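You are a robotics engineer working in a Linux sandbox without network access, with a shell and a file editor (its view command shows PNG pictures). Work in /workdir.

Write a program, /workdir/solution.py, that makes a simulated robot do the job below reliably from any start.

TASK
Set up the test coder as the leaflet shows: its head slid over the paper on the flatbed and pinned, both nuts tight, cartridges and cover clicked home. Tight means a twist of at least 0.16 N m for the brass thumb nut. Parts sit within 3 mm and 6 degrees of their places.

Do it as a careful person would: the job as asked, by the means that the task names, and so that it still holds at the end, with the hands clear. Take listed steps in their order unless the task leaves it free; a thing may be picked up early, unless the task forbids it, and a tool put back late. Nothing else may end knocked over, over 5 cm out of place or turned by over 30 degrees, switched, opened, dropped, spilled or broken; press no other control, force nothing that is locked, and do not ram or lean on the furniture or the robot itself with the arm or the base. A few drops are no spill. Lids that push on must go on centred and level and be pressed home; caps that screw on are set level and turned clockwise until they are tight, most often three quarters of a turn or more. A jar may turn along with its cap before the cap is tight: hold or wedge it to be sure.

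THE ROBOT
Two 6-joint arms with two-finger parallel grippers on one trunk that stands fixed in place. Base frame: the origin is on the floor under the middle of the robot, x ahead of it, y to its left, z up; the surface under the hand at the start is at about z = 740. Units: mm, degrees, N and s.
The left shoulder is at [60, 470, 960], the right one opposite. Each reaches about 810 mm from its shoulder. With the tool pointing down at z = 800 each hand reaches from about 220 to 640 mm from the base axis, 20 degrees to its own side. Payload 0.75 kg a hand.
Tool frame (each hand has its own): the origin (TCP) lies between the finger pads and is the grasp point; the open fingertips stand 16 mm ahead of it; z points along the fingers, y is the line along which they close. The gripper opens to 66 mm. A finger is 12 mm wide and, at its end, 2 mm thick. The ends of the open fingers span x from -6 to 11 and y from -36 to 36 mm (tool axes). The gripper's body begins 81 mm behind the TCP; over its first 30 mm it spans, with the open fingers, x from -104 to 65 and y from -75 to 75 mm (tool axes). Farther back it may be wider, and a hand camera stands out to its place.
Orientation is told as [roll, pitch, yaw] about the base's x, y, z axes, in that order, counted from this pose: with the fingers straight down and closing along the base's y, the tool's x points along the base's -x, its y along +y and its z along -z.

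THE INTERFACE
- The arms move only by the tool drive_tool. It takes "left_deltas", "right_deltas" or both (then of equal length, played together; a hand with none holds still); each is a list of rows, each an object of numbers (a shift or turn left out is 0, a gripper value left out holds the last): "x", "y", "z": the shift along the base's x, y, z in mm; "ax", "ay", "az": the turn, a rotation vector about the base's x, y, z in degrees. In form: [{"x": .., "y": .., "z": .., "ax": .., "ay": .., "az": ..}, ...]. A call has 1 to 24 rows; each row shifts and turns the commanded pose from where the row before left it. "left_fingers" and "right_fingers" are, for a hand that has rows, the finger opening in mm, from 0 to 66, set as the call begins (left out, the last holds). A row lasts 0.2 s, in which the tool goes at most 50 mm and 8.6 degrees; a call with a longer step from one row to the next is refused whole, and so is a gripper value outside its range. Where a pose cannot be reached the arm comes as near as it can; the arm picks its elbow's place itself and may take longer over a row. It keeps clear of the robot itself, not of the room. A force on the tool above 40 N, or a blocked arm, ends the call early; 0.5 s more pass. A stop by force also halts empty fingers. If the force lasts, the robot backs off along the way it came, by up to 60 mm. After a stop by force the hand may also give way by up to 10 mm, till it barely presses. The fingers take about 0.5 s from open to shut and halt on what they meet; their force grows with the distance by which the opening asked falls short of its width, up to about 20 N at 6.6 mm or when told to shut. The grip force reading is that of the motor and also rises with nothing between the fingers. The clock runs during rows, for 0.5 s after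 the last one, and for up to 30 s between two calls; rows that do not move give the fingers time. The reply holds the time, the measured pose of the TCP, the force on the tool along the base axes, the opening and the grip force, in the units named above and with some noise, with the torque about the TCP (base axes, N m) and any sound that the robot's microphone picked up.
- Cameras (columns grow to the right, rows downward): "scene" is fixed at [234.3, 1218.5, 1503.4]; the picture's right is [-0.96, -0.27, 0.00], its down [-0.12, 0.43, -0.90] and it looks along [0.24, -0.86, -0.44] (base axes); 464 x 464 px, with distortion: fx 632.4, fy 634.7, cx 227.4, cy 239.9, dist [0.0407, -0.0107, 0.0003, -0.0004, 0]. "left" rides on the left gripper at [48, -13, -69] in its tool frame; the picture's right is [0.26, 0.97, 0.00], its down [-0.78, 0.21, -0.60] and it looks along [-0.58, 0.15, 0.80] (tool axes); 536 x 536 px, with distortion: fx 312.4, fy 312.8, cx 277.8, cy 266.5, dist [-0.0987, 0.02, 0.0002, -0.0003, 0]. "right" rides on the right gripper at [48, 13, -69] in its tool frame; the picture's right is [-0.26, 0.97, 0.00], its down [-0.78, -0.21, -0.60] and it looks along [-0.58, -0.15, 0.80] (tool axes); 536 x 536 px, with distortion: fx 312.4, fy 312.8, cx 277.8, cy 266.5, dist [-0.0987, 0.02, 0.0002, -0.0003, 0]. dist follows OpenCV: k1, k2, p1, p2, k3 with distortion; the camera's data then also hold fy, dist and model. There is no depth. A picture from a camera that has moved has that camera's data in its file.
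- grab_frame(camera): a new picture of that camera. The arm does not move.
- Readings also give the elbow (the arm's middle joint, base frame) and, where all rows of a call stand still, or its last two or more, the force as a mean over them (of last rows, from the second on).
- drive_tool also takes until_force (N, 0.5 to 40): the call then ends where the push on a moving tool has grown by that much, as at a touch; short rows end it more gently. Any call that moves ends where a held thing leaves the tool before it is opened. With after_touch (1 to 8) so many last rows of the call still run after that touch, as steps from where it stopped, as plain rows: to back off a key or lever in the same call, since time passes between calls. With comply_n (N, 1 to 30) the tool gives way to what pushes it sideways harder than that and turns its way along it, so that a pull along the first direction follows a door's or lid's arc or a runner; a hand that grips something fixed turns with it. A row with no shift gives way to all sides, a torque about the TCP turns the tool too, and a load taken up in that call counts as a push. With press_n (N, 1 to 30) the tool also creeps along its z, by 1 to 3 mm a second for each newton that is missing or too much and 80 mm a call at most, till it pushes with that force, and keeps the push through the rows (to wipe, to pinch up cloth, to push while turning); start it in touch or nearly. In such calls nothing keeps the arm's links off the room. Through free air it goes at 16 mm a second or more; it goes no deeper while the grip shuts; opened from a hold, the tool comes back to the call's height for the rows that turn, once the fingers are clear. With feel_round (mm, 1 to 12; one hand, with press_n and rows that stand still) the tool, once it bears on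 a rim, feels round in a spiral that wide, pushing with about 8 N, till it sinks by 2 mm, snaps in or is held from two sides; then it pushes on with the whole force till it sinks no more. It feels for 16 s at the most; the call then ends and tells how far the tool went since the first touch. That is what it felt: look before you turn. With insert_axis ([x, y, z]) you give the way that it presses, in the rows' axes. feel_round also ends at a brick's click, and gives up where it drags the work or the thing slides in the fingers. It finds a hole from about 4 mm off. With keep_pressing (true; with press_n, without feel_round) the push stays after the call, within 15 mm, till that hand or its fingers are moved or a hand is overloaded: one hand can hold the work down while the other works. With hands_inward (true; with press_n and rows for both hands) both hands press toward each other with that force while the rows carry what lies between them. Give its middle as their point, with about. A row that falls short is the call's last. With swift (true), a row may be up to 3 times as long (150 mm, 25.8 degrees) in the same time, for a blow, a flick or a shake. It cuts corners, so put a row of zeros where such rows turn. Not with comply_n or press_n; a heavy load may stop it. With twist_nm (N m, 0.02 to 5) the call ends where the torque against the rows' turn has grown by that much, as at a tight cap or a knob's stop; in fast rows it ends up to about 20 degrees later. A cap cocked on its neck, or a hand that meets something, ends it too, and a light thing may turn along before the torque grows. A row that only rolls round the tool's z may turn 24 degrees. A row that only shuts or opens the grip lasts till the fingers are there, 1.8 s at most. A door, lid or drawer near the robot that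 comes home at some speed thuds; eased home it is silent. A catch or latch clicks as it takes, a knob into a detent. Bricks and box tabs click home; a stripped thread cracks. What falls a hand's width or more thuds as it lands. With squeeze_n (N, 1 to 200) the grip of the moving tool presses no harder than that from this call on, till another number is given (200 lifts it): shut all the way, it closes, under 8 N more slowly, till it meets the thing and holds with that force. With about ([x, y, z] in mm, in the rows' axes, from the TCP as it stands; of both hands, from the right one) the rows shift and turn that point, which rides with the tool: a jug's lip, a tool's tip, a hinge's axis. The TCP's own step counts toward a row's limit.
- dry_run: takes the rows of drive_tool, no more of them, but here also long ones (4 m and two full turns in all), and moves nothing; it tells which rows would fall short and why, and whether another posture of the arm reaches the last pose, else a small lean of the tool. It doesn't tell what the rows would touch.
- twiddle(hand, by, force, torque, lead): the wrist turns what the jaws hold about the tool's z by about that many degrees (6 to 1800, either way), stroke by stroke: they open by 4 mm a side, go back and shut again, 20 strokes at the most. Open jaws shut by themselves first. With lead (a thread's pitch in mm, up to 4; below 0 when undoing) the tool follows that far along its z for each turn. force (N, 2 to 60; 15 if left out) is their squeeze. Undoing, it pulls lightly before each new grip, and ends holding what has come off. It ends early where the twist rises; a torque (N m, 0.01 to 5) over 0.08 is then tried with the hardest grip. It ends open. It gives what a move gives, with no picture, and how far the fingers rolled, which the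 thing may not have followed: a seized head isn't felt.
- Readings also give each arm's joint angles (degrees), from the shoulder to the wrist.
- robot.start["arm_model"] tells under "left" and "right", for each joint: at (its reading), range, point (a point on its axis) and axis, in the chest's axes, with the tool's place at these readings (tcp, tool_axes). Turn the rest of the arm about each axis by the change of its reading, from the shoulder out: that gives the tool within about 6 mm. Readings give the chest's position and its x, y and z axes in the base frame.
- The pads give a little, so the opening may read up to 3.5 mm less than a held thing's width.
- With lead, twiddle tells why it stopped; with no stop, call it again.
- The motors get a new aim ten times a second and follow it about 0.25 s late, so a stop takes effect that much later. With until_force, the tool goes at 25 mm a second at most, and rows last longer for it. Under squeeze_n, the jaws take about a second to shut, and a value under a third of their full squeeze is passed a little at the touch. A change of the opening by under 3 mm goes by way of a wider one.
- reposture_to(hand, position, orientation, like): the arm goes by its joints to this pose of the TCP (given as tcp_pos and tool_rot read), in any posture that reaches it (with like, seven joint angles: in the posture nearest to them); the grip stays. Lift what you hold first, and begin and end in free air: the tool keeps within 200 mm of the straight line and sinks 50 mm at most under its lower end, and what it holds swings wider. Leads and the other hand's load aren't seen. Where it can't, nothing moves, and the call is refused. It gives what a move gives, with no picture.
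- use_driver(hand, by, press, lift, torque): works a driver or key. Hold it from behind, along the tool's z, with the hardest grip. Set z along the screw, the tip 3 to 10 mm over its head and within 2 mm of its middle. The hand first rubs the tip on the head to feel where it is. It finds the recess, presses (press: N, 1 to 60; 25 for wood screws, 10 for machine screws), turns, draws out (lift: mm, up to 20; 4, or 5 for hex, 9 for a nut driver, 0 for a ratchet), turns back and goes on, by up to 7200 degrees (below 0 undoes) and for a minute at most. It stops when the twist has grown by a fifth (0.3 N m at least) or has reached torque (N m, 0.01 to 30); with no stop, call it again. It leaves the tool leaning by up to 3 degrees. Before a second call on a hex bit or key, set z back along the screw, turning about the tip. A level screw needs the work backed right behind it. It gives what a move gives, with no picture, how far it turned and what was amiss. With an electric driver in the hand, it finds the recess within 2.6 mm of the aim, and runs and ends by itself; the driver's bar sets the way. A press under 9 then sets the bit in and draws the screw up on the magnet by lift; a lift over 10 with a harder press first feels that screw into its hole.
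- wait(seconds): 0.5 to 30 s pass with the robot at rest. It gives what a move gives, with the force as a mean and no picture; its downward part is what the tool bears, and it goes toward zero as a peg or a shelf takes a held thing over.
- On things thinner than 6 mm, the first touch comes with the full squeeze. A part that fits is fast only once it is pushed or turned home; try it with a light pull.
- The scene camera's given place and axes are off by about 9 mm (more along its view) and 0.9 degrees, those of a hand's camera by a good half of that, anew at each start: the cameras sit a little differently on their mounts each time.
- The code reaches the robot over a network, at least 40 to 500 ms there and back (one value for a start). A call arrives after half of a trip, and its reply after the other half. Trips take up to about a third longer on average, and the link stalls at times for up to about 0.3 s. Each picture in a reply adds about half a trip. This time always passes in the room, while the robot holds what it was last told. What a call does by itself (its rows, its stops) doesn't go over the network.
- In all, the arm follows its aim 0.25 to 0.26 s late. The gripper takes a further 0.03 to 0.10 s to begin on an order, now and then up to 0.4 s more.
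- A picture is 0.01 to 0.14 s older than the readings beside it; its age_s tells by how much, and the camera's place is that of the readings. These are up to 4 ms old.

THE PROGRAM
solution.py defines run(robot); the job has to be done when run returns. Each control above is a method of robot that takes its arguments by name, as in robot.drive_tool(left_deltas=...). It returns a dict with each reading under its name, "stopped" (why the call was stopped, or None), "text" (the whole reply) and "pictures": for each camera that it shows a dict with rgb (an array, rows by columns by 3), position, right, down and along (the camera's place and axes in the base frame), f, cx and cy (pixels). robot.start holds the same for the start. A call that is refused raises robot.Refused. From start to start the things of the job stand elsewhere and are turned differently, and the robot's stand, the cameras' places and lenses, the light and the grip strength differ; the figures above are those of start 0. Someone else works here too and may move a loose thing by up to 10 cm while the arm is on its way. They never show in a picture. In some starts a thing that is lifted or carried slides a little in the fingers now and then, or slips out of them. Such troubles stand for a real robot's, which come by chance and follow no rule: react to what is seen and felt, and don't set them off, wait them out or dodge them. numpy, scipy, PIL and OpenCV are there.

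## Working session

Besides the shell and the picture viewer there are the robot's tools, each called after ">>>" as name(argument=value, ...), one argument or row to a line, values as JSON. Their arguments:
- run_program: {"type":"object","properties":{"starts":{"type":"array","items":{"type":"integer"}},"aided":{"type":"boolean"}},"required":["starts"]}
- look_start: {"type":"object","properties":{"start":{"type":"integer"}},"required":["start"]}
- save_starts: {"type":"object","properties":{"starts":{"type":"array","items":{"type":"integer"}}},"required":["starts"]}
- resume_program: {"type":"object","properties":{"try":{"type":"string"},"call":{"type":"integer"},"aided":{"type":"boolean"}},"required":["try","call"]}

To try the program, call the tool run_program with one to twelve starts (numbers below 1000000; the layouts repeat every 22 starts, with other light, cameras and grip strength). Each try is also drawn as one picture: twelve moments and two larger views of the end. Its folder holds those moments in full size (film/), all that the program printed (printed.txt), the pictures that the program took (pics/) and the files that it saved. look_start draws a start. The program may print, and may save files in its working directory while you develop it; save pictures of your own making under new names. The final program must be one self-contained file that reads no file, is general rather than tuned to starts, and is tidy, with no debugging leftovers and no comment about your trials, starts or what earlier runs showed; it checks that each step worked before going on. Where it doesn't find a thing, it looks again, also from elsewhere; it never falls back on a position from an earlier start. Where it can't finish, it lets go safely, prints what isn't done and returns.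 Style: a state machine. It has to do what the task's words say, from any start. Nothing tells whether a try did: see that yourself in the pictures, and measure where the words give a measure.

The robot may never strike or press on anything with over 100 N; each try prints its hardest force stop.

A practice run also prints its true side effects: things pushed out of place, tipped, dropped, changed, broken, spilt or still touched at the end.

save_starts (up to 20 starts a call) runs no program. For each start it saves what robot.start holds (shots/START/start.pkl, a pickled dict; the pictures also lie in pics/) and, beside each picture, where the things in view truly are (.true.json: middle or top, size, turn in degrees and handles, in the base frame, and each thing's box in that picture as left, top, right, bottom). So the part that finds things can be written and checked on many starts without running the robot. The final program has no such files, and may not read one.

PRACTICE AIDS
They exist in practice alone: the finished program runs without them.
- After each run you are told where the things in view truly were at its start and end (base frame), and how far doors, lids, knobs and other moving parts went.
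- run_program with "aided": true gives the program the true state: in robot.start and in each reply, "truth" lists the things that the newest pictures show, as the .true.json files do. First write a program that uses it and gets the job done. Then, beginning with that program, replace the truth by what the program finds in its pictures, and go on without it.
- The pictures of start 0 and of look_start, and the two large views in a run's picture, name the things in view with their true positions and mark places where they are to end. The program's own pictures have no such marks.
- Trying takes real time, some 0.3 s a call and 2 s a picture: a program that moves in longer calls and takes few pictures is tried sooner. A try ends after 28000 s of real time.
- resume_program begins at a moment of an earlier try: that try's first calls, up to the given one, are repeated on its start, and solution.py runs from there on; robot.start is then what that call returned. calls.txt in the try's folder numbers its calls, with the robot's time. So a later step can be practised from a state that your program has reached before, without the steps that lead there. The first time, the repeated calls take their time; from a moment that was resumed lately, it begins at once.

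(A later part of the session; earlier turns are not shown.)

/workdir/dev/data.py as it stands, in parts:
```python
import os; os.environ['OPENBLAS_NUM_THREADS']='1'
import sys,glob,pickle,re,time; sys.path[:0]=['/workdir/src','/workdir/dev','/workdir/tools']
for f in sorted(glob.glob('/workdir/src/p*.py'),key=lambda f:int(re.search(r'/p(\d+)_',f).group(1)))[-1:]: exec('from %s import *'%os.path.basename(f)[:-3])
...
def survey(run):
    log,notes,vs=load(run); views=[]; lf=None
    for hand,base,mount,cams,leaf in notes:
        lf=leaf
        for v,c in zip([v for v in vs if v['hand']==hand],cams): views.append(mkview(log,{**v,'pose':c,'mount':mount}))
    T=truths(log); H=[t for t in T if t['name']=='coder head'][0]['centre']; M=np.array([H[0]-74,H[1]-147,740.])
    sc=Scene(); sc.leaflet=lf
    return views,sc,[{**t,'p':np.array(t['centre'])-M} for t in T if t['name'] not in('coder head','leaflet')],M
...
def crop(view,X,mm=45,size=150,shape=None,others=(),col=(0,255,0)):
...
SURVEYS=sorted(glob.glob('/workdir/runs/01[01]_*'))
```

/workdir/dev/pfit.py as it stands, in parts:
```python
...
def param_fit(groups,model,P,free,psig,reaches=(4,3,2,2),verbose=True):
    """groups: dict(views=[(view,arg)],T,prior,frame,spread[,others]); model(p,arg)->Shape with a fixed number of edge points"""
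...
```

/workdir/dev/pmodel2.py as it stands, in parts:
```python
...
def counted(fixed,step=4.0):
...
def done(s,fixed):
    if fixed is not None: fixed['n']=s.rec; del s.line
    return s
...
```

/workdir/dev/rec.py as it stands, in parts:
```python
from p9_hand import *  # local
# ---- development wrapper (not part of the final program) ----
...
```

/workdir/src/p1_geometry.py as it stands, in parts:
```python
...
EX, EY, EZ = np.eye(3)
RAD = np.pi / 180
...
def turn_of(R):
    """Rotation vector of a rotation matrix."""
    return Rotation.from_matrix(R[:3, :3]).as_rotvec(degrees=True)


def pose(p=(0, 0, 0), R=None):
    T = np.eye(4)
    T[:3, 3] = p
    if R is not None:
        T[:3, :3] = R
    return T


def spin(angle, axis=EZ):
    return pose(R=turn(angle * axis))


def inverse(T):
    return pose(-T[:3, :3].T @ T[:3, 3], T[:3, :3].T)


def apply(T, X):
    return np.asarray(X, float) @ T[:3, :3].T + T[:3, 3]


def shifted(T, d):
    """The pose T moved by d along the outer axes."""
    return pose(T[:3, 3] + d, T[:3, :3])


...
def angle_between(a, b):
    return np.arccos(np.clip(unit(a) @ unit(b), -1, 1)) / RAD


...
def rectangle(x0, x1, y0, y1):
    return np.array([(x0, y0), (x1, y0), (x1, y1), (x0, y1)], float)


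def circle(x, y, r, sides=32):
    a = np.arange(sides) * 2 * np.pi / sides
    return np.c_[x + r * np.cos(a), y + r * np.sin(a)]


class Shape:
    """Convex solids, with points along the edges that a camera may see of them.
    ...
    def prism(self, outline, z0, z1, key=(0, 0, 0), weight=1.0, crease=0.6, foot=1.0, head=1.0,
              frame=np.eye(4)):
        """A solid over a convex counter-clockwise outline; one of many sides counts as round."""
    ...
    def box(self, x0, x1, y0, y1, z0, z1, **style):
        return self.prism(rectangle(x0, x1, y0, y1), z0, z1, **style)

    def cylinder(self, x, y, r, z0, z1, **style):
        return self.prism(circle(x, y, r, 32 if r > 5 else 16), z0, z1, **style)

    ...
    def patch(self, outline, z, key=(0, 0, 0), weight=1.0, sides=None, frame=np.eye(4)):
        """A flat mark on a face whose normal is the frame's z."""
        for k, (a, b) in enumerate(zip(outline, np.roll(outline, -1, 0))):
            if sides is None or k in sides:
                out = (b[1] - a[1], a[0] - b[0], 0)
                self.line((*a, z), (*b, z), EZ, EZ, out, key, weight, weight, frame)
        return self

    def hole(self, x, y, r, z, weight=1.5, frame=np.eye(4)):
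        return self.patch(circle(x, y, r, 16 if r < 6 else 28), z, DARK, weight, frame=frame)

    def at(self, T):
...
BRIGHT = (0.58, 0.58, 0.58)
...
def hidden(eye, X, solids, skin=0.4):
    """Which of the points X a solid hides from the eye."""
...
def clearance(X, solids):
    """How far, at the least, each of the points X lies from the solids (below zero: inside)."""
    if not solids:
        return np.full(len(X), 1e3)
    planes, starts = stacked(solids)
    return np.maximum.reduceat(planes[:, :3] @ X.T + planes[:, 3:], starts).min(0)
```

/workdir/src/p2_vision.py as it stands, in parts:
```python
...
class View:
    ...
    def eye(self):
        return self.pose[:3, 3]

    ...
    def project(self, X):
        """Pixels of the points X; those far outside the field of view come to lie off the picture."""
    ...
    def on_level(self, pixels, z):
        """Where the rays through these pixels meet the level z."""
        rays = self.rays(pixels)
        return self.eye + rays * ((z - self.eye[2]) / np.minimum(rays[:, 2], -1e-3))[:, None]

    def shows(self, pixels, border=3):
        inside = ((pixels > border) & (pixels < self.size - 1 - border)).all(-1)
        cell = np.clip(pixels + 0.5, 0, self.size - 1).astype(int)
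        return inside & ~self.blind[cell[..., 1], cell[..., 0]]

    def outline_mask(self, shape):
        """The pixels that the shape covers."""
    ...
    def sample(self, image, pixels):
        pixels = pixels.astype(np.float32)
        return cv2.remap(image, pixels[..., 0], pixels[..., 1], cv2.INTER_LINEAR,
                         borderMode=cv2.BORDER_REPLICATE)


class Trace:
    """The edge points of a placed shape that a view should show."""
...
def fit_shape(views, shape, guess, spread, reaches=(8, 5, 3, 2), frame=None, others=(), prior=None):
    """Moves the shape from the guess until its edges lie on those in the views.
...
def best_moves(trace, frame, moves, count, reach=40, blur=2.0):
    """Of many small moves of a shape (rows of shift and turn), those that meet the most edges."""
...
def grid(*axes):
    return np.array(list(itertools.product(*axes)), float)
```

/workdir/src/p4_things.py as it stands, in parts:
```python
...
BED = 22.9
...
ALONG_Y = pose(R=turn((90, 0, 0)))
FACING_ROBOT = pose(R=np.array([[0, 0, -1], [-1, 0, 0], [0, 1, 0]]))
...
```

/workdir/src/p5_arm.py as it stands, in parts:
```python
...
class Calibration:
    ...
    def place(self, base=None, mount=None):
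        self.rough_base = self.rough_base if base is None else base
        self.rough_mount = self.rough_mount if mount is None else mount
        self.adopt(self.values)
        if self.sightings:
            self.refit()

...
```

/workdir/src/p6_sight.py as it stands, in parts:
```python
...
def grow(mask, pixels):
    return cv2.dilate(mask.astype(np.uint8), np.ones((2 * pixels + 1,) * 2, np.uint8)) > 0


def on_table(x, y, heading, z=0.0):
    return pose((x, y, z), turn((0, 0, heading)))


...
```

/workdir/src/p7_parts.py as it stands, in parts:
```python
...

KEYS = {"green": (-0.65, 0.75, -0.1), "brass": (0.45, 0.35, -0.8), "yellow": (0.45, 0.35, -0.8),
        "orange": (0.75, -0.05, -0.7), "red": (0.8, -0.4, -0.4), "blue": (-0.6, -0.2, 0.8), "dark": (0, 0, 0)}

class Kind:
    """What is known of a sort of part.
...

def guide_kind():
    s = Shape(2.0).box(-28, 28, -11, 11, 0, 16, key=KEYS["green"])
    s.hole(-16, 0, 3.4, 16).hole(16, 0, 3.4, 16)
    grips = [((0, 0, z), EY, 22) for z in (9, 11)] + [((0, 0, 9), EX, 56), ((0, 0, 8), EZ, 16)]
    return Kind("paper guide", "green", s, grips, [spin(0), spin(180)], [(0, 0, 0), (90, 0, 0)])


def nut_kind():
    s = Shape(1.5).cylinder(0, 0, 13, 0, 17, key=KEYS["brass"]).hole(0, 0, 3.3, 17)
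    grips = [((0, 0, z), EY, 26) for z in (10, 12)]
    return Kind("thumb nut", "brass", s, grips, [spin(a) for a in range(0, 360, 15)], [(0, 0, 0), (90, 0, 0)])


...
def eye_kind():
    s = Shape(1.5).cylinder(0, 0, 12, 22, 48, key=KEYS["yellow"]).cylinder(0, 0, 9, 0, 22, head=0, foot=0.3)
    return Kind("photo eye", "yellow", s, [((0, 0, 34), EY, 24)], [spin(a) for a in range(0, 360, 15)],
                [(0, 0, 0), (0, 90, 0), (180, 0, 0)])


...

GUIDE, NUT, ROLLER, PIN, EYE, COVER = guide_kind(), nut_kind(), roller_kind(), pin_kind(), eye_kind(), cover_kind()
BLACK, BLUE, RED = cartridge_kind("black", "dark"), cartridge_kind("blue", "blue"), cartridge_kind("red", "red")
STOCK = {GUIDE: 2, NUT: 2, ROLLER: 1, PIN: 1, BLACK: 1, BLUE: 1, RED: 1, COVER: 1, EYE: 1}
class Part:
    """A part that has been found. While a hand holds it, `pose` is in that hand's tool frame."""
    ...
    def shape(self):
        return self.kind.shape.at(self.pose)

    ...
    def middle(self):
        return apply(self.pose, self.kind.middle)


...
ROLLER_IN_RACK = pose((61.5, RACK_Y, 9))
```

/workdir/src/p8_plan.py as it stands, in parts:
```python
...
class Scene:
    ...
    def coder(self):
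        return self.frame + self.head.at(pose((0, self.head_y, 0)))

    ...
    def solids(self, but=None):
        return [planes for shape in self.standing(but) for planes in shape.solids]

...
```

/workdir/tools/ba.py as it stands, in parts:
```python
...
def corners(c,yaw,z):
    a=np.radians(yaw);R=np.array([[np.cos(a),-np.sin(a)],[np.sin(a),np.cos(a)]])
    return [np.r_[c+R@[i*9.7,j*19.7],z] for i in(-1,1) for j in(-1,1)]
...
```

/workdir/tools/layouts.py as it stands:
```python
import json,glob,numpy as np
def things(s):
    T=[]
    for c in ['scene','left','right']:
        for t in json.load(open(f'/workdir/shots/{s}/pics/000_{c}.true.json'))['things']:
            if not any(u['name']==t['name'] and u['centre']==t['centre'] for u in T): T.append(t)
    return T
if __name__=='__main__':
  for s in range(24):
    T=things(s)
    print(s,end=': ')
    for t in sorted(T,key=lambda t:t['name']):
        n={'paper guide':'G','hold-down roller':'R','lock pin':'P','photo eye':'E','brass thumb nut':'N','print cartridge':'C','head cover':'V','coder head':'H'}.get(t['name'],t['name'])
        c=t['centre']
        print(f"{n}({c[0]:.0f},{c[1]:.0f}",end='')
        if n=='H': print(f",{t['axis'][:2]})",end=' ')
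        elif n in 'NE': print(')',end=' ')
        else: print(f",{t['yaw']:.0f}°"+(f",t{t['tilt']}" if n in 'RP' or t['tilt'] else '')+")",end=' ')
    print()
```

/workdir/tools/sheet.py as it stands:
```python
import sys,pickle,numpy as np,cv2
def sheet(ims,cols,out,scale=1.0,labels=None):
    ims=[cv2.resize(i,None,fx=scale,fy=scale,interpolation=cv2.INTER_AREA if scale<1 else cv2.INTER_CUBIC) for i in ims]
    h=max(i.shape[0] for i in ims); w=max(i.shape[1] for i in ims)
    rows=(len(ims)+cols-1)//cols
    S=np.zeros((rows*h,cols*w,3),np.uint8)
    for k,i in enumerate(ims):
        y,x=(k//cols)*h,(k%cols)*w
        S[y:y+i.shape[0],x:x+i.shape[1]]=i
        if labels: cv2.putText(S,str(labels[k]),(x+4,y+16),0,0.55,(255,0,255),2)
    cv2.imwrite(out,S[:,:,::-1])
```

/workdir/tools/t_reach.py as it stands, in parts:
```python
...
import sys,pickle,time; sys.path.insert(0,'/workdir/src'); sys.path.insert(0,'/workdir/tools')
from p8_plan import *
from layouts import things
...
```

View /workdir/view/a.png

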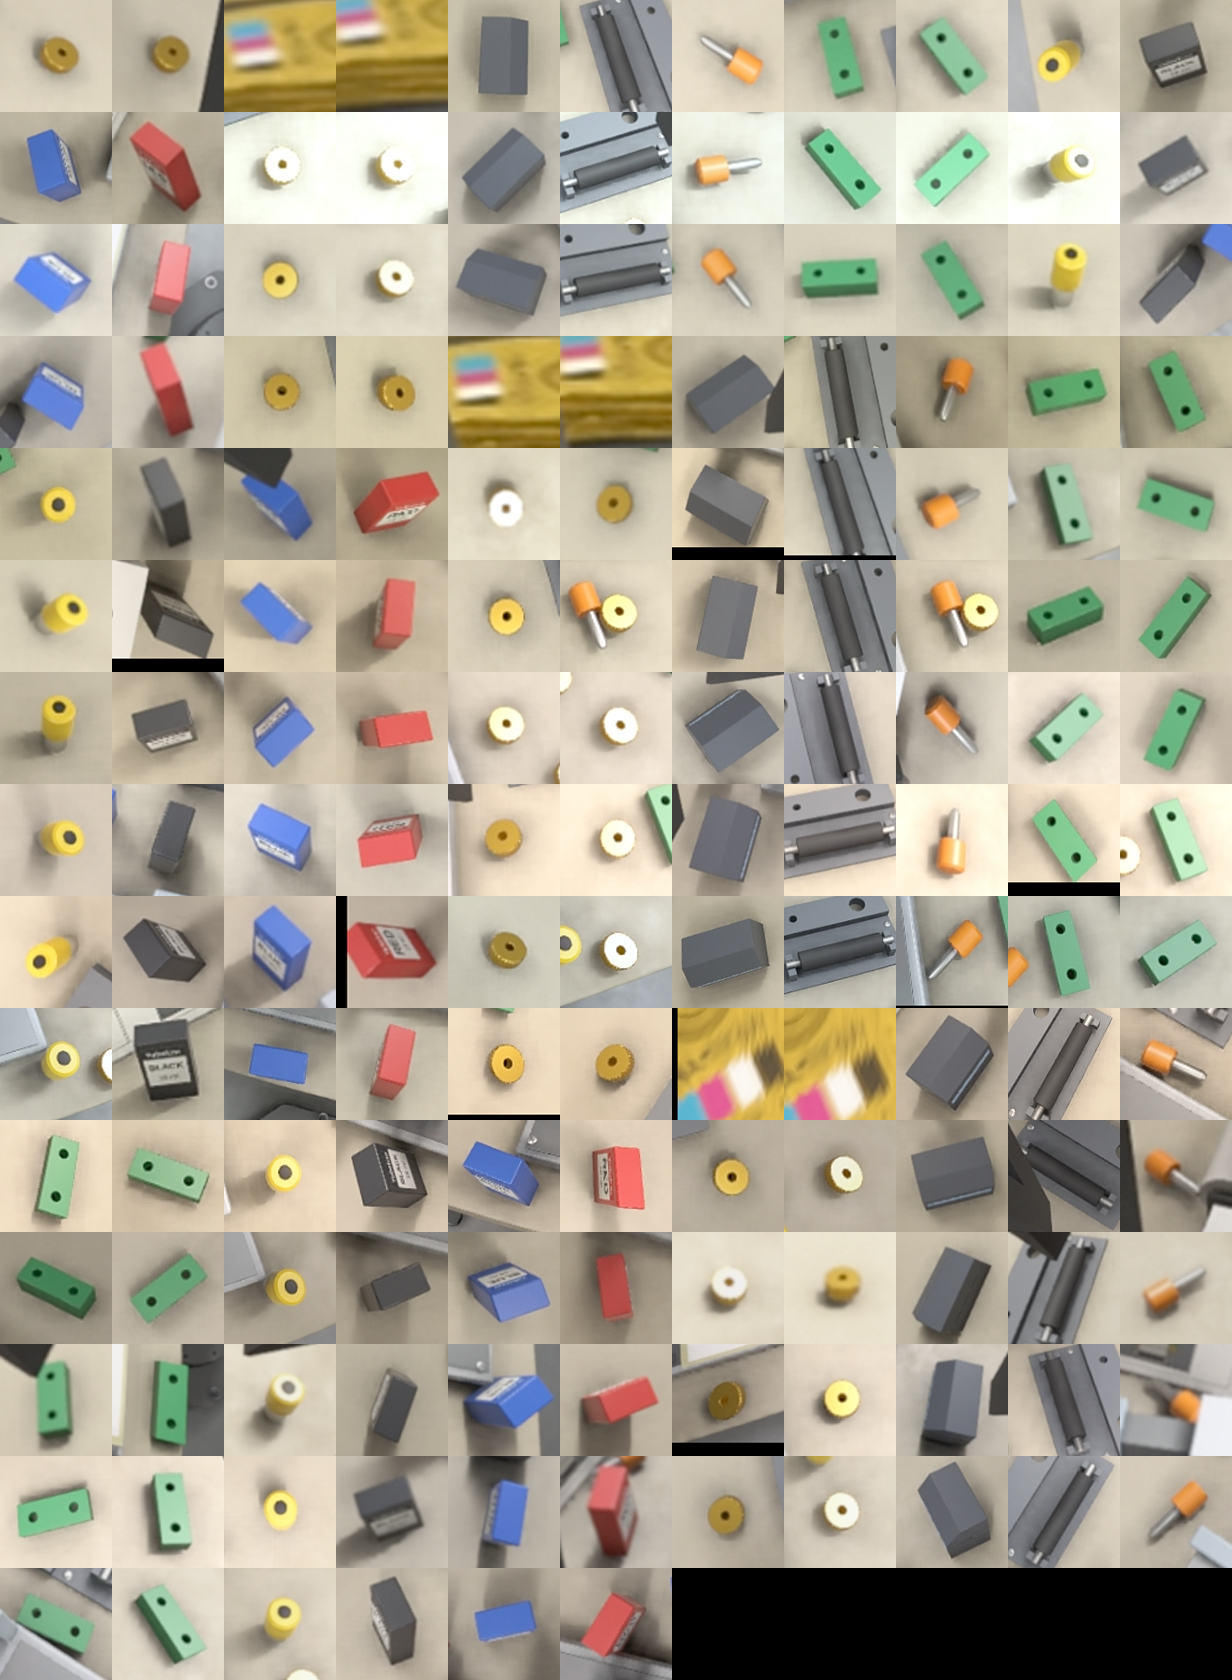

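```bash
cd /workdir; cat >> dev/data.py <<'E'
NAMES={'paper guide':GUIDE,'hold-down roller':ROLLER,'lock pin':PIN,'photo eye':EYE,'brass thumb nut':NUT,'print cartridge':BLUE,'head cover':COVER}
def from_truth(t,views=None):
    k=NAMES.get(t['name']); c=t['p']
    if k is None: return None
    if k is ROLLER: return Part(k,ROLLER_IN_RACK)
    if k is BLUE and views:
        X=c+(0,0,30); cols=[v.sample(v.tones,v.project(X[None])[None])[0,0] for v in views if v.shows(v.project(X))]
        if cols:
            r,g,b=np.log(np.median(cols,0)); k=RED if r-g>.25 else BLUE if b-r>.25 else BLACK
    return Part(k,on_table(c[0],c[1],t['yaw']+90)@k.stances[0])
E
cat > tools/t_col.py <<'E'
import sys; sys.path.insert(0,'/workdir/dev')
from data import *
im=np.full((900,1500,3),255,np.uint8); cols={GUIDE:(0,160,0),NUT:(140,90,0),EYE:(230,210,0),PIN:(255,120,0),RED:(220,0,0),BLUE:(0,0,255),BLACK:(0,0,0),COVER:(120,120,160),ROLLER:(200,0,200)}
rng=np.random.default_rng(0); names=set()
for run in SURVEYS:
    views,sc,T,M=survey(run); sol=sc.coder().solids; parts=[p for p in(from_truth(t,views) for t in T) if p]; names|={t['name'] for t in T}
    cells=grid(np.arange(280,700,15),np.arange(-560,560,15),[740])-M
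    for v in views:
        ok=v.shows(v.project(cells)); X=cells[ok]; X=X[~hidden(v.eye,X+EZ,sol+sc.solids())]
        t=np.log(v.tones); S=v.sample(t,v.project(X)[None])[0]; tab=np.median(S,0); L=[((0,200,200),S[::25])]
        for p in parts:
            if not v.shows(v.project(p.middle),20) or hidden(v.eye,p.middle[None]+5*EZ,sol)[0]: continue
            s=Shape(); s.corners=p.shape.corners[:1]; m=~grow(~v.outline_mask(s),2)&~v.blind
            if m.sum()>10: L.append((cols[p.kind],t[m][rng.integers(0,m.sum(),25)]))
        for c,S in L:
            S=S-tab
            for a,b,l in zip(S[:,0]-S[:,1],S[:,1]-S[:,2],S.mean(1)):
                cv2.circle(im,(int(350+a*350),int(550-b*350)),0,c,-1); cv2.circle(im,(int(1350+l*250),int(550-b*350)),0,c,-1)
for k in np.arange(-2,2,.2):
    cv2.putText(im,'%.1f'%k,(0,int(550-k*350)),0,.4,(0,0,0))
    if abs(k)<1.5: cv2.putText(im,'%.1f'%k,(int(340+k*350),890),0,.4,(0,0,0))
    if -1.9<k<.5: cv2.putText(im,'%.1f'%k,(int(1340+k*250),875),0,.4,(0,0,0))
cv2.imwrite('/workdir/view/a.png',im[:,:,::-1]); print(names)
E
python3 tools/t_col.py
```

```text
{'lock pin', 'print cartridge', 'hold-down roller', 'paper guide', 'photo eye', 'head cover', 'folded yellow t-shirt', 'brass thumb nut'}
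```

View /workdir/view/a.png

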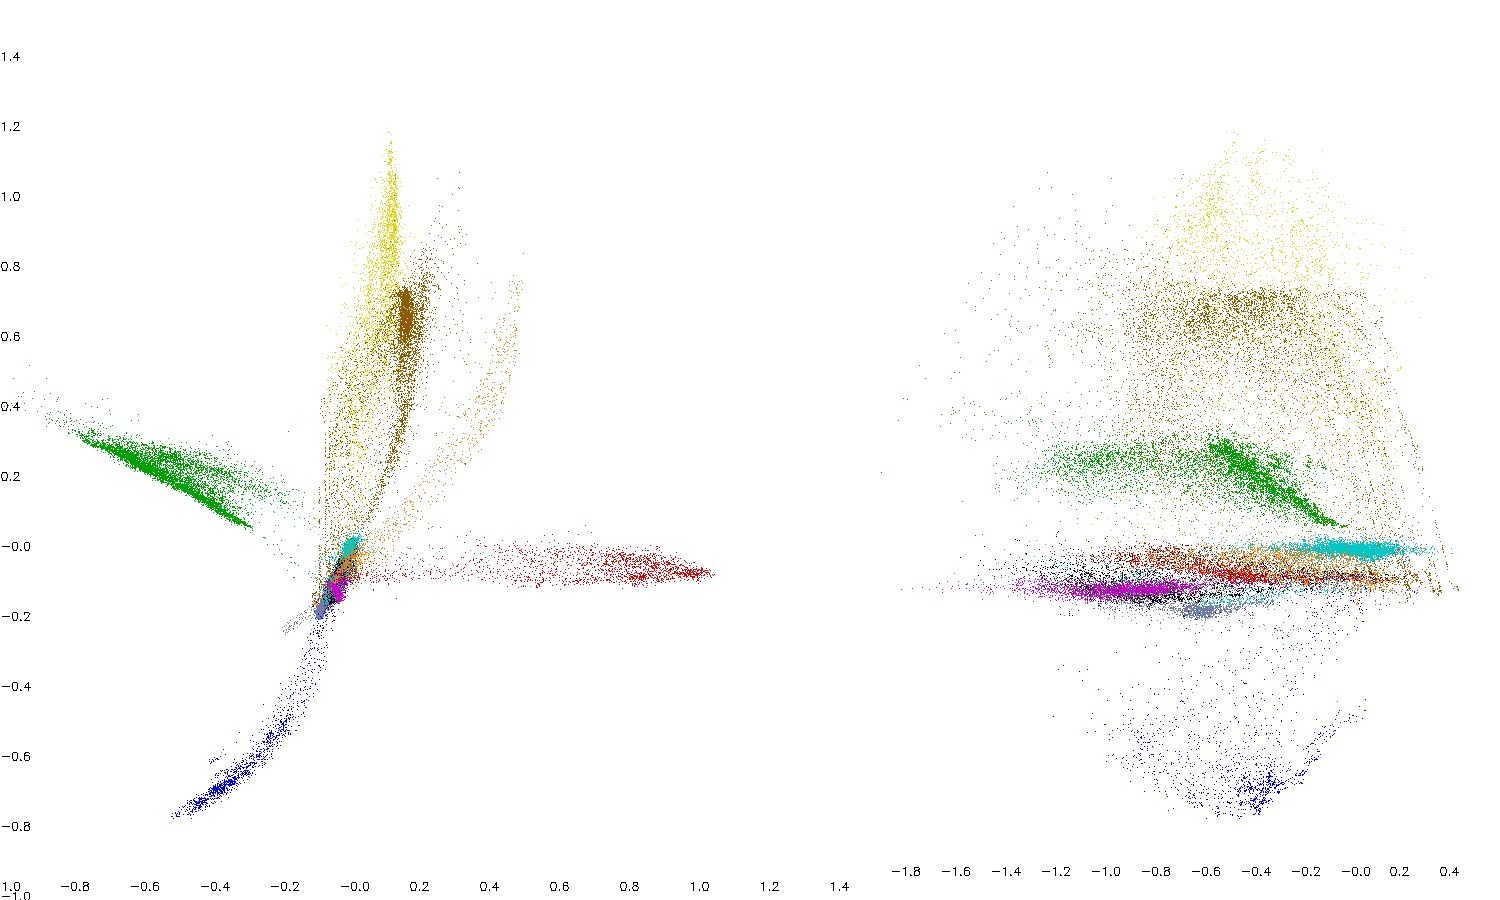

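```bash
cd /workdir; git mv 2>/dev/null; mv src/p9_hand.py src/p10_hand.py; sed -i 's/^from p8_plan import/from p9_find import/' src/p10_hand.py; sed -i 's/from p9_hand/from p10_hand/' dev/rec.py
sed -i "s/return Part(k,on_table(c\[0\],c\[1\],t\['yaw'\]+90)@k.stances\[0\])/return Part(k,on_table(c[0],c[1],t['yaw']+(-90 if k is PIN else 90))@k.stances[0])/" dev/data.py tools/t_reach.py
python3 - <<'E'
s=open('/workdir/src/p7_parts.py').read()
s=s.replace('''KEYS = {"green": (-0.65, 0.75, -0.1), "brass": (0.45, 0.35, -0.8), "yellow": (0.45, 0.35, -0.8),
        "orange": (0.75, -0.05, -0.7), "red": (0.8, -0.4, -0.4), "blue": (-0.6, -0.2, 0.8), "dark": (0, 0, 0)}''',
'''KEYS = {"green": (-0.65, 0.75, -0.1), "yellow": (0.45, 0.35, -0.8), "orange": (0.75, -0.05, -0.7),
        "red": (0.8, -0.4, -0.4), "blue": (-0.6, -0.2, 0.8), "dark": (0, 0, 0)}''')
s=s.replace('''cylinder(0, 0, 13, 0, 17, key=KEYS["brass"]).hole''','''cylinder(0, 0, 13, 0, 17).hole''').replace('Kind("thumb nut", "brass"','Kind("thumb nut", "yellow"')
s=s.replace('''head=0, foot=0.3)
    return Kind("photo eye"''','''head=0, foot=0.3)
    s.patch(circle(0, 0, 6, 20), 48, -np.array(KEYS["yellow"]))
    return Kind("photo eye"''')
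open('/workdir/src/p7_parts.py','w').write(s)
E
cat > src/p9_find.py <<'E'
from p8_plan import *  # local
# ---------------------------------------------------------------------------------------------
# Finding loose parts: colour tells where to look, and the edges tell what lies there.
# ---------------------------------------------------------------------------------------------

# For each colour, as seen against the table's: the hue, how far it may stray, the least strength.
HUES = {"green": (158, 32, 0.2), "red": (-5, 22, 0.3), "orange": (47, 18, 0.28), "yellow": (86, 24, 0.22),
        "blue": (243, 25, 0.36)}
CELL = 5.0
RESTING = (8, 8, 0.5, 0.4, 0.4, 15)


def ramp(x):
    return np.clip(x + 0.5, 0, 1)


def colour_match(view, pixels, colour):
    """How much the pixels look like this colour, from 0 to 1."""
    tones = np.log(view.sample(view.tones, pixels[None])[0]) - view.table_tone
    a, b = tones[:, 0] - tones[:, 1], tones[:, 1] - tones[:, 2]
    if colour == "dark":
        return np.clip(-tones.mean(1) / 0.8, 0, 1.5) * ramp((0.33 - np.hypot(a, b)) / 0.1) * ramp((-0.04 - b) / 0.06)
    hue, stray, least = HUES[colour]
    off = np.abs((np.arctan2(b, a) / RAD - hue + 180) % 360 - 180)
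    return ramp((np.hypot(a, b) - least) / 0.12) * ramp((stray - off) / 8)


def ground(X):
    """The height of what a part would rest on at these places: the flatbed or the table."""
    return BED * ((X[..., 0] > -115) & (X[..., 0] < 132) & (X[..., 1] > -129) & (X[..., 1] < 230))


def seen_points(view, X, solids):
    """The indices and pixels of those points that the view shows."""
    pixels = view.project(X)
    index = np.flatnonzero(view.shows(pixels))
    index = index[~hidden(view.eye, X[index], solids)]
    return index, pixels[index]


def colour_spots(views, colours, solids, area):
    """For each colour, the places in the area where most views show a spot of it, best first."""
    xs, ys = (np.arange(low, high, CELL) for low, high in area)
    cells = grid(xs, ys, [0])
    spots = {colour: [] for colour in colours}
    for height in (9, 34):
        X = cells + np.outer(ground(cells) + height, EZ)
        count, sums = np.zeros(len(X)), {colour: np.zeros(len(X)) for colour in colours}
        for view in views:
            index, pixels = seen_points(view, X, solids)
            weight = (300 / np.linalg.norm(X[index] - view.eye, axis=1)) ** 2
            count[index] += weight
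            for colour in colours if len(index) else ():
                sums[colour][index] += weight * colour_match(view, pixels, colour)
        seen = (count > 0).reshape(len(xs), -1).astype(float)
        for colour in colours:
            mean = (sums[colour] / np.maximum(count, 1e-6)).reshape(seen.shape)
            size = (10 if colour == "dark" else 6) / CELL
            inner, outer = (cv2.GaussianBlur(mean, (0, 0), s) / (cv2.GaussianBlur(seen, (0, 0), s) + 0.1)
                            for s in (size, 3 * size))
            peaks = (inner - outer) * seen
            tops = np.flatnonzero((peaks == cv2.dilate(peaks, np.ones((7, 7)))) & (peaks > 0.07))
            spots[colour] += [(peaks.flat[k], X[k]) for k in tops]
    return {colour: [X for _, X in sorted(found, key=lambda spot: -spot[0])] for colour, found in spots.items()}


def views_of(views, place, solids, most=4):
    """The nearest views that show this place."""
    X = place + np.array([(0, 0, 0), (12, 0, 4), (-12, 0, 4), (0, 12, 4), (0, -12, 4)])
    merits = [len(seen_points(view, X, solids)[0]) ** 2 / np.linalg.norm(view.eye - place) for view in views]
    return [views[k] for k in np.argsort(merits)[::-1][:most] if merits[k] > 0]


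def colour_share(views, kind, T, solids):
    """How much of a part's body has its colour, in the view where most of it does."""
    corners = kind.shape.corners[0]
    X = apply(T, corners.mean(0) + 0.8 * (kind.skin[clearance(kind.skin, kind.shape.solids[:1]) < 0.5] - corners.mean(0)))
    seen = [(view, seen_points(view, X, solids)[1]) for view in views]
    return max([np.minimum(1, 1.3 * colour_match(view, pixels, kind.colour)).mean()
                for view, pixels in seen if len(pixels) > 0.3 * len(X)], default=0.0)


def fit_resting(views, kind, T, solids, reaches=(6, 4, 3, 2)):
    return fit_shape(views, kind.shape, T, RESTING, reaches, pose(apply(T, kind.middle)), solids)


def fit_at_spot(views, kind, stance, spot, solids):
    """The best fit of a part in this stance whose body lies about the spot."""
    view, body = views[0], apply(stance, kind.shape.corners[0].mean(0))
    centre = view.on_level(view.project(spot), ground(spot) + body[2])[0] if len(views) == 1 else spot
    scale = np.linalg.norm(centre - view.eye) / view.focal[0]
    moves = grid(*[np.arange(-16, 16.1, 1.6 * scale)] * 2, [0], [0], [0], [0])
    upright = abs(stance[2, 2]) > 0.9
    span = 1 if kind.is_round and upright else 180 if kind in (GUIDE, NUT, ROLLER) or len(kind.twins) == 2 and upright else 360
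    guesses = []
    for heading in np.arange(0, span, 12):
        T = on_table(centre[0], centre[1], heading, ground(spot)) @ shifted(stance, -body * (1, 1, 0))
        trace = Trace(view, kind.shape.at(T), solids)
        if (trace.weight > 0.2).sum() > 8:
            for move, merit in zip(*best_moves(trace, np.eye(4), moves, 1 if span > 1 else 3, int(26 / scale), 1.3)):
                guesses.append((merit / np.sqrt(trace.weight.sum()), shifted(T, move[:3])))
    guesses.sort(key=lambda guess: -guess[0])
    fits = [fit_resting(views, kind, T, solids) for _, T in guesses[:4]]
    return max(fits, key=lambda fit: fit.share, default=None)


def find_parts(views, scene, area):
    """Adds to the scene those of the missing parts that the views show within the area."""
    def missing(colour):
        return [kind for kind, count in STOCK.items()
                if kind.colour == colour and sum(part.kind is kind for part in scene.parts) < count]

    coder = scene.coder().solids
    spots = colour_spots(views, [colour for colour in KEYS if missing(colour)], coder + scene.solids(), area)
    for stances, least in ((slice(0, 1), 0.62), (slice(1, None), 0.62)):
        for colour, places in spots.items():
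            for spot in places[:8]:
                solids = coder + scene.solids()
                near = views_of(views, spot, solids)
                if not near or clearance(spot[None], scene.solids())[0] < 6:
                    continue
                fits = [(fit_at_spot(near, kind, stance, spot, solids), kind)
                        for kind in missing(colour) for stance in kind.stances[stances]]
                fits = [(fit, kind) for fit, kind in fits if fit and fit.share > least and fit.expected > 12
                        and colour_share(near, kind, fit.pose, solids) > 0.25]
                if fits:
                    fit, kind = max(fits, key=lambda each: each[0].share)
                    scene.parts.append(Part(kind, fit.pose))
                    scene.parts[-1].fit = fit
E
cat >> dev/data.py <<'E'
def tone(views,sc,M):
    cells=grid(np.arange(280,700,15),np.arange(-560,560,15),[741])-M; sol=sc.coder().solids+sc.solids()
    for h in('left','right'):
        S=[v.sample(v.tones,seen_points(v,cells,sol)[1][None])[0] for v in views if v.hand==h and len(seen_points(v,cells,sol)[0])]
        for v in views:
            if v.hand==h: v.table_tone=np.log(np.median(np.vstack(S),0))
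E
cat > tools/t_parts.py <<'E'
import sys; sys.path.insert(0,'/workdir/dev')
from data import *
res={}
for run in SURVEYS:
    views,sc,T,M=survey(run)
    if not views or len({v.hand for v in views})<2: continue
    tone(views,sc,M); true=[p for p in(from_truth(t,views) for t in T) if p]; t=time.time()
    sc.parts=[Part(ROLLER,ROLLER_IN_RACK)]
    find_parts(views,sc,((220-M[0],760-M[0]),(-660-M[1],700-M[1]))); out=''
    for p in sc.parts[1:]:
        c=[q for q in true if q.kind is p.kind]; q=min(c,key=lambda q:np.linalg.norm(q.middle-p.middle)) if c else p; d=p.middle-q.middle
        a=min(np.linalg.norm(turn_of(inverse(q.pose@w)@p.pose)) for w in p.kind.twins) if not p.kind.is_round else angle_between(p.pose[:3,2],q.pose[:3,2])
        out+=' %s:%.2f'%(p.kind.name.split()[-1 if 'cart' not in p.kind.name else 0][:3],p.fit.share)+('(%s,%.0f°)'%(d,a) if np.linalg.norm(d)>4 or a>4 else '')
        res.setdefault(p.kind.name,[]).append((run,p.pose,d))
    print(run[-7:],len(sc.parts),'%.1fs'%(time.time()-t),out)
pickle.dump(res,open('/workdir/dev/found.pkl','wb'))
for k,v in res.items(): print(k,np.median([x[2] for x in v],0))
E
python3 tools/t_parts.py
```

```text
_start0 11 21.7s  gui:0.90 gui:0.93 nut:0.75 nut:0.77 eye:0.74 pin:0.76([-0.3 -1.1  0. ],5°) red:0.76 blu:0.85 bla:0.68([ -70.1 -168.5   22.9],30°) cov:0.68([ 105.8 -260.3   22.8],180°)
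start12 9 44.2s  gui:0.96 gui:0.87 nut:0.67 nut:0.75 pin:0.79 red:0.84 blu:0.79 bla:0.85
start24 9 48.9s  gui:0.88 gui:0.87 eye:0.74 nut:0.84 nut:0.80 pin:0.75([ 1.8 -0.8  0. ],5°) red:0.85 blu:0.88
start25 10 40.2s  gui:0.93 gui:0.89 nut:0.79 eye:0.81 nut:0.82 pin:0.72 red:0.77 blu:0.76 bla:0.67([-116.  -104.3   22.9],33°)
start26 10 34.5s  gui:0.84 gui:0.80 eye:0.73 nut:0.78 nut:0.75 pin:0.72 red:0.79 blu:0.78 bla:0.66([-159.9   54.    22.9],8°)
start27 9 46.9s  gui:0.91 gui:0.91 nut:0.82 nut:0.85 eye:0.81 pin:0.71([ 0.2 -0.4  0. ],178°) red:0.88 blu:0.80
start29 10 25.8s  gui:0.86 gui:0.89 eye:0.78 nut:0.89 nut:0.87 pin:0.66 red:0.83 blu:0.91 bla:0.81
start31 10 28.5s  gui:0.87 gui:0.92 eye:0.76 nut:0.80 nut:0.83 pin:0.78 red:0.80 blu:0.88 bla:0.81
start32 10 11.9s  gui:0.92 gui:0.86 nut:0.78 eye:0.74 nut:0.79 pin:0.71([ 1.7 -0.6 -0. ],5°) red:0.76 blu:0.77 cov:0.66([-120.7 -227.6   22.9],31°)
start35 11 16.9s  gui:0.82 gui:0.92 nut:0.79 eye:0.72 nut:0.85 pin:0.67 red:0.85 blu:0.89 cov:0.76([-0.5  0.5 -0.1],180°) bla:0.71([  44.9 -452.4  -19.9],100°)
start36 10 37.9s  gui:0.96 gui:0.93 nut:0.84 eye:0.83 nut:0.83 pin:0.79([-1.6 -1.1  0. ],7°) red:0.93 blu:0.81 bla:0.65([ 38.6 -94.5  22.9],27°)
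start40 9 45.1s  gui:0.73 gui:0.73 nut:0.76 eye:0.78 nut:0.81 pin:0.66 red:0.76 blu:0.68
start42 11 12.3s  gui:0.91 gui:0.89 nut:0.80 eye:0.74 nut:0.84 pin:0.85 red:0.80 blu:0.82 cov:0.71([ 0.6  1.4 -0.1],180°) bla:0.85
paper guide [ 0.3 -0.5  0.2]
thumb nut [ 0.1 -0.4  0. ]
photo eye [ 0.6 -0.4 -0. ]
lock pin [ 0.  -0.7  0. ]
red cartridge [ 0.5  0.5 -0. ]
blue cartridge [ 0.4  0.6 -0. ]
black cartridge [ 0.2 -0.2 -0. ]
cover [   0.  -113.5   11.3]
```

```bash
cd /workdir; cat > dev/partmodels.py <<'E'
from data import *
from pmodel2 import counted,done
from pfit import param_fit
K=KEYS
def mk(f,step):
    fixed={}
    def model(p,arg=None):
        s=counted(fixed,step); f(s,type('g',(),p)); return done(s,fixed)
    return model
def cover(s,g):
    s.prism([(-g.d,0),(g.d,0),(g.d,g.h),(g.sx,g.h),(-g.d,g.sz)],-g.w,g.w,frame=ALONG_Y); s.patch(rectangle(-g.tw,g.tw,g.t0,g.t1),g.d,BRIGHT,1.5,frame=FACING_ROBOT)
def cart(s,g):
    s.box(-g.l,g.l,-g.w,g.w,0,g.h,foot=.5)
    for k in(0,180): s.patch(rectangle(-g.lw,g.lw,g.l0,g.l1),g.w,BRIGHT,1,frame=spin(k)@ALONG_Y)
def guide(s,g): s.box(-g.l,g.l,-g.w,g.w,0,g.h,key=K['green']); s.hole(-g.a,0,g.r,g.h).hole(g.a,0,g.r,g.h)
def nut(s,g): s.cylinder(0,0,g.R,0,g.h).hole(0,0,g.r,g.h)
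def pin(s,g): s.cylinder(0,0,g.R,g.k,g.h,key=K['orange']).cylinder(0,0,g.r,g.t,g.k,foot=0,head=0); s.cylinder(0,0,g.rt,g.b,g.t,head=0)
def eye(s,g): s.cylinder(0,0,g.R,g.k,g.h,key=K['yellow']).cylinder(0,0,g.r,0,g.k,head=0,foot=.3); s.patch(circle(0,0,g.l,20),g.h,-np.array(K['yellow']))
MODELS={COVER:(mk(cover,2),dict(d=24.4,w=38.4,h=50,sx=-6,sz=36,tw=33,t0=22,t1=27)),BLUE:(mk(cart,2),dict(l=20,w=10,h=60,lw=16,l0=12,l1=44)),GUIDE:(mk(guide,2),dict(l=28,w=11,h=16,a=16,r=3.5)),
NUT:(mk(nut,1.5),dict(R=13,h=17,r=3.3)),PIN:(mk(pin,1.5),dict(R=10,k=27,h=50,r=4,t=6,rt=2.5,b=0)),EYE:(mk(eye,1.5),dict(R=12,k=22,h=48,r=9,l=6))}
E
cat > tools/t_dims.py <<'E'
import sys; sys.path.insert(0,'/workdir/dev')
from partmodels import *
G={k:[] for k in MODELS}
for run in SURVEYS[:9]:
    views,sc,T,M=survey(run)
    sc.parts=[p for p in(from_truth(t) for t in T) if p]
    for p in sc.parts:
        if p.kind not in G: continue
        sol=sc.coder().solids+sc.solids(p); vs=views_of(views,p.middle,sol,5)
        if not vs: continue
        m,P=MODELS[p.kind]; T0=shifted(p.pose@(spin(180) if p.kind is COVER else np.eye(4)),(.3,-.3,0))
        f=fit_shape(vs,m(P),T0,RESTING,(4,3,2),pose(p.middle),sol)
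        if f.share>.5: G[p.kind].append(dict(views=[(v,None) for v in vs],T=f.pose,prior=f.pose,frame=pose(p.middle),spread=(2,2,.3,.4,.4,5),others=sol))
ims=[]
for k,g in G.items():
    m,P=MODELS[k]; print(k.name,len(g),end=' '); P=param_fit(g,m,P,list(P),{},(6,5,4,3,2,2) if k in(COVER,BLUE,PIN,EYE) else (3,2,2),verbose=False); print({a:round(float(b),1) for a,b in P.items()})
    for x in g[:7]:
        v=x['views'][-1 if k in(COVER,BLUE,EYE) else 0][0]; ims.append(crop(v,apply(x['T'],k.middle),55 if k is COVER else 40 if k in(BLUE,GUIDE) else 30,220,m(P).at(x['T'])))
sheet(ims,7,'/workdir/view/a.png')
E
python3 tools/t_dims.py
```

```text
cover 9 {'d': 24.4, 'w': 38.4, 'h': 50.3, 'sx': -5.7, 'sz': 33.5, 'tw': 34.4, 't0': 17.9, 't1': 27.2}
blue cartridge 27 {'l': 19.6, 'w': 9.7, 'h': 60.1, 'lw': 16.2, 'l0': 16.7, 'l1': 44.9}
paper guide 18 {'l': 27.7, 'w': 10.7, 'h': 16.3, 'a': 16.0, 'r': 3.2}
thumb nut 18 {'R': 12.7, 'h': 17.8, 'r': 3.0}
lock pin 8 {'R': 9.7, 'k': 27.9, 'h': 48.7, 'r': 1.7, 't': 6.0, 'rt': 1.5, 'b': -0.8}
photo eye 9 {'R': 11.7, 'k': 24.2, 'h': 47.9, 'r': 8.9, 'l': 3.2}
```

View /workdir/view/a.png

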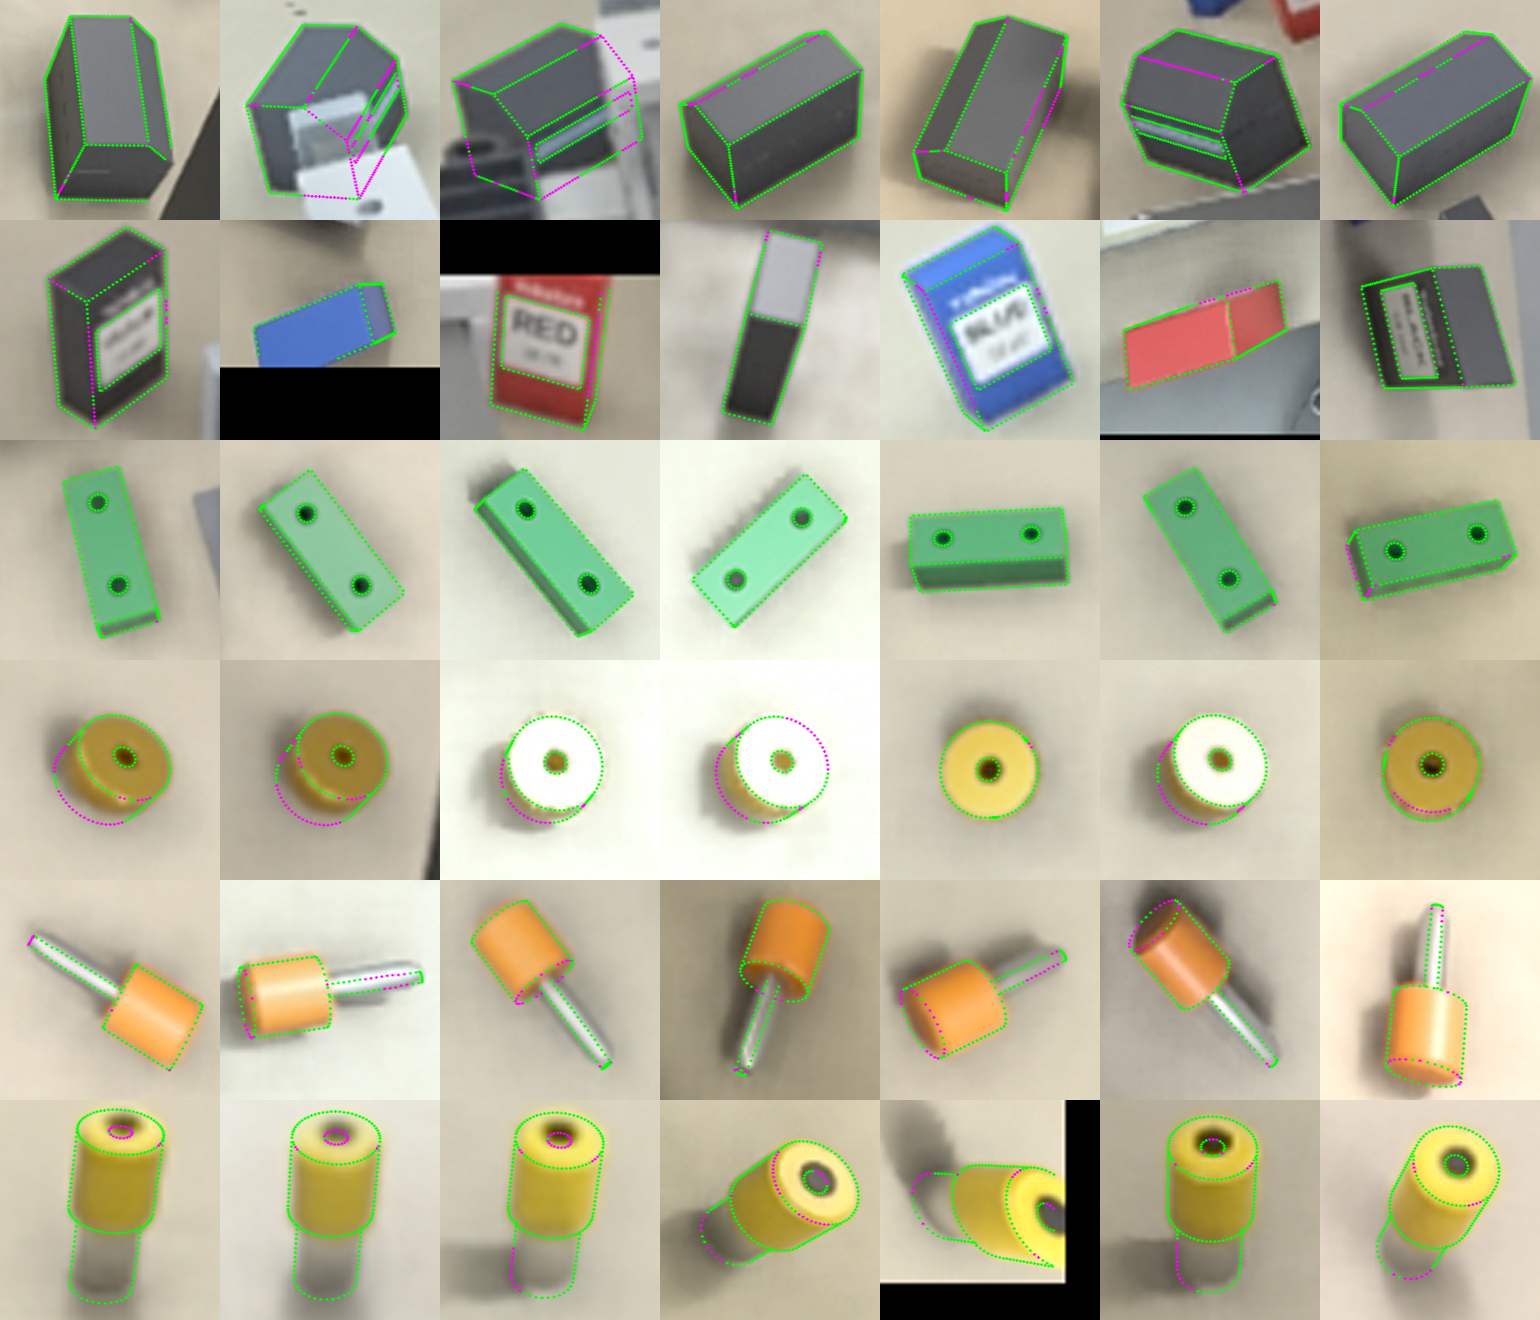

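```bash
cd /workdir; python3 - <<'E'
s=open('/workdir/src/p7_parts.py').read()
a=s.index("def guide_kind"); b=s.index("GUIDE, NUT, ROLLER, PIN, EYE, COVER =")
s=s[:a]+'''ROUND = [spin(a) for a in range(0, 360, 15)]
EITHER_WAY = [spin(0), spin(180)]


def guide_kind():
    s = Shape(2.0).box(-27.9, 27.9, -10.9, 10.9, 0, 16, key=KEYS["green"])
    s.hole(-16, 0, 3.4, 16).hole(16, 0, 3.4, 16)
    grips = [((0, 0, z), EY, 22) for z in (9, 11)] + [((0, 0, 9), EX, 56), ((0, 0, 8), EZ, 16)]
    return Kind("paper guide", "green", s, grips, EITHER_WAY, [(0, 0, 0), (90, 0, 0)])


def nut_kind():
    s = Shape(1.5).cylinder(0, 0, 12.8, 6, 17.3).hole(0, 0, 3.1, 17.3).cylinder(0, 0, 7, 0, 6, weight=0.3, head=0)
    grips = [((0, 0, z), EY, 26) for z in (11, 13)]
    return Kind("thumb nut", "yellow", s, grips, ROUND, [(0, 0, 0), (180, 0, 0), (90, 0, 0)])


def roller_kind():
    axle = shifted(ALONG_Y, (0, 0, 11))
    s = Shape(2.0).cylinder(0, 0, 11, -49, 49, frame=axle)
    s.cylinder(0, 0, 4, 49, 60.5, frame=axle, foot=0).cylinder(0, 0, 4, -60.5, -49, frame=axle, head=0)
    return Kind("roller", "dark", s, [((0, 0, 10), EX, 22)], EITHER_WAY, [(0, 0, 0)])


def pin_kind():
    s = Shape(1.5).cylinder(0, 0, 9.9, 28, 49.3, key=KEYS["orange"]).cylinder(0, 0, 4, 6, 28, foot=0, head=0)
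    s.cylinder(0, 0, 2.5, 0, 6, weight=0.5, head=0)
    return Kind("lock pin", "orange", s, [((0, 0, 38), EY, 20)], ROUND, [(0, 90, 0), (180, 0, 0)])


def eye_kind():
    s = Shape(1.5).cylinder(0, 0, 11.9, 24, 47, key=KEYS["yellow"]).cylinder(0, 0, 9, 0, 24, head=0, foot=0.3)
    s.cylinder(0, 0, 5, 47, 49, weight=0.5, foot=0.5)
    return Kind("photo eye", "yellow", s, [((0, 0, 34), EY, 24)], ROUND, [(0, 0, 0), (0, 90, 0), (180, 0, 0)])


def cartridge_kind(name, colour):
    s = Shape(2.0).box(-19.8, 19.8, -9.9, 9.9, 0, 60, key=KEYS[colour])
    for side in EITHER_WAY:
        s.patch(rectangle(-16.2, 16.2, 16.7, 44.9), 9.9, BRIGHT, frame=side @ ALONG_Y)
    grips = [((0, 0, z), axis, width) for z in (47, 54) for axis, width in ((EX, 40), (EY, 20))]
    return Kind(name + " cartridge", colour, s, grips, EITHER_WAY, [(0, 0, 0), (90, 0, 0), (0, 90, 0), (180, 0, 0)])


def cover_kind():
    profile = [(-24.4, 0), (24.4, 0), (24.4, 50.2), (-5.7, 50.2), (-24.4, 33.5)]
    s = Shape(2.0).prism(profile, -38.4, 38.4, frame=ALONG_Y)
    s.patch(rectangle(-34.4, 34.4, 21.5, 27.2), 24.4, BRIGHT, 1.5, frame=FACING_ROBOT)
    return Kind("cover", "dark", s, [((0, 0, z), EX, 49) for z in (20, 27)], [spin(0)],
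                [(0, 0, 0), (0, 90, 0), (0, -90, 0), (90, 0, 0), (-90, 0, 0), (180, 0, 0)])


'''+s[b:]
open('/workdir/src/p7_parts.py','w').write(s)
E
sed -i "s/(-90 if k is PIN else 90)/(-90 if k in(PIN,COVER) else 90)/" dev/data.py tools/t_reach.py
cat > /tmp/a.py <<'E'
import sys; sys.path.insert(0,'/workdir/dev')
from data import *
ims=[]
for run in SURVEYS[1:7]:
    views,sc,T,M=survey(run); tone(views,sc,M); solids=sc.coder().solids+sc.solids()
    xs,ys=np.arange(180,800,5.)-M[0],np.arange(-700,720,5.)-M[1]; cells=grid(xs,ys,[0]); X=cells+np.outer(ground(cells)+9,EZ); c=np.zeros(len(X)); s=c.copy(); mn=c+2
    for v in views:
        i,p=seen_points(v,X,solids); w=(300/np.linalg.norm(X[i]-v.eye,axis=1))**2; m=colour_match(v,p,'dark'); c[i]+=w; s[i]+=w*m; mn[i]=np.minimum(mn[i],m)
    for a in(s/np.maximum(c,1e-6),mn):
        im=np.repeat(np.clip(a*200,0,255)[:,None],3,1); im[c==0]=(0,0,120); ims.append(im.reshape(len(xs),-1,3).astype(np.uint8)[::-1,::-1])
sheet(ims,4,'/workdir/view/a.png',1.5)
E
python3 /tmp/a.py
```

```text
(no output)
```

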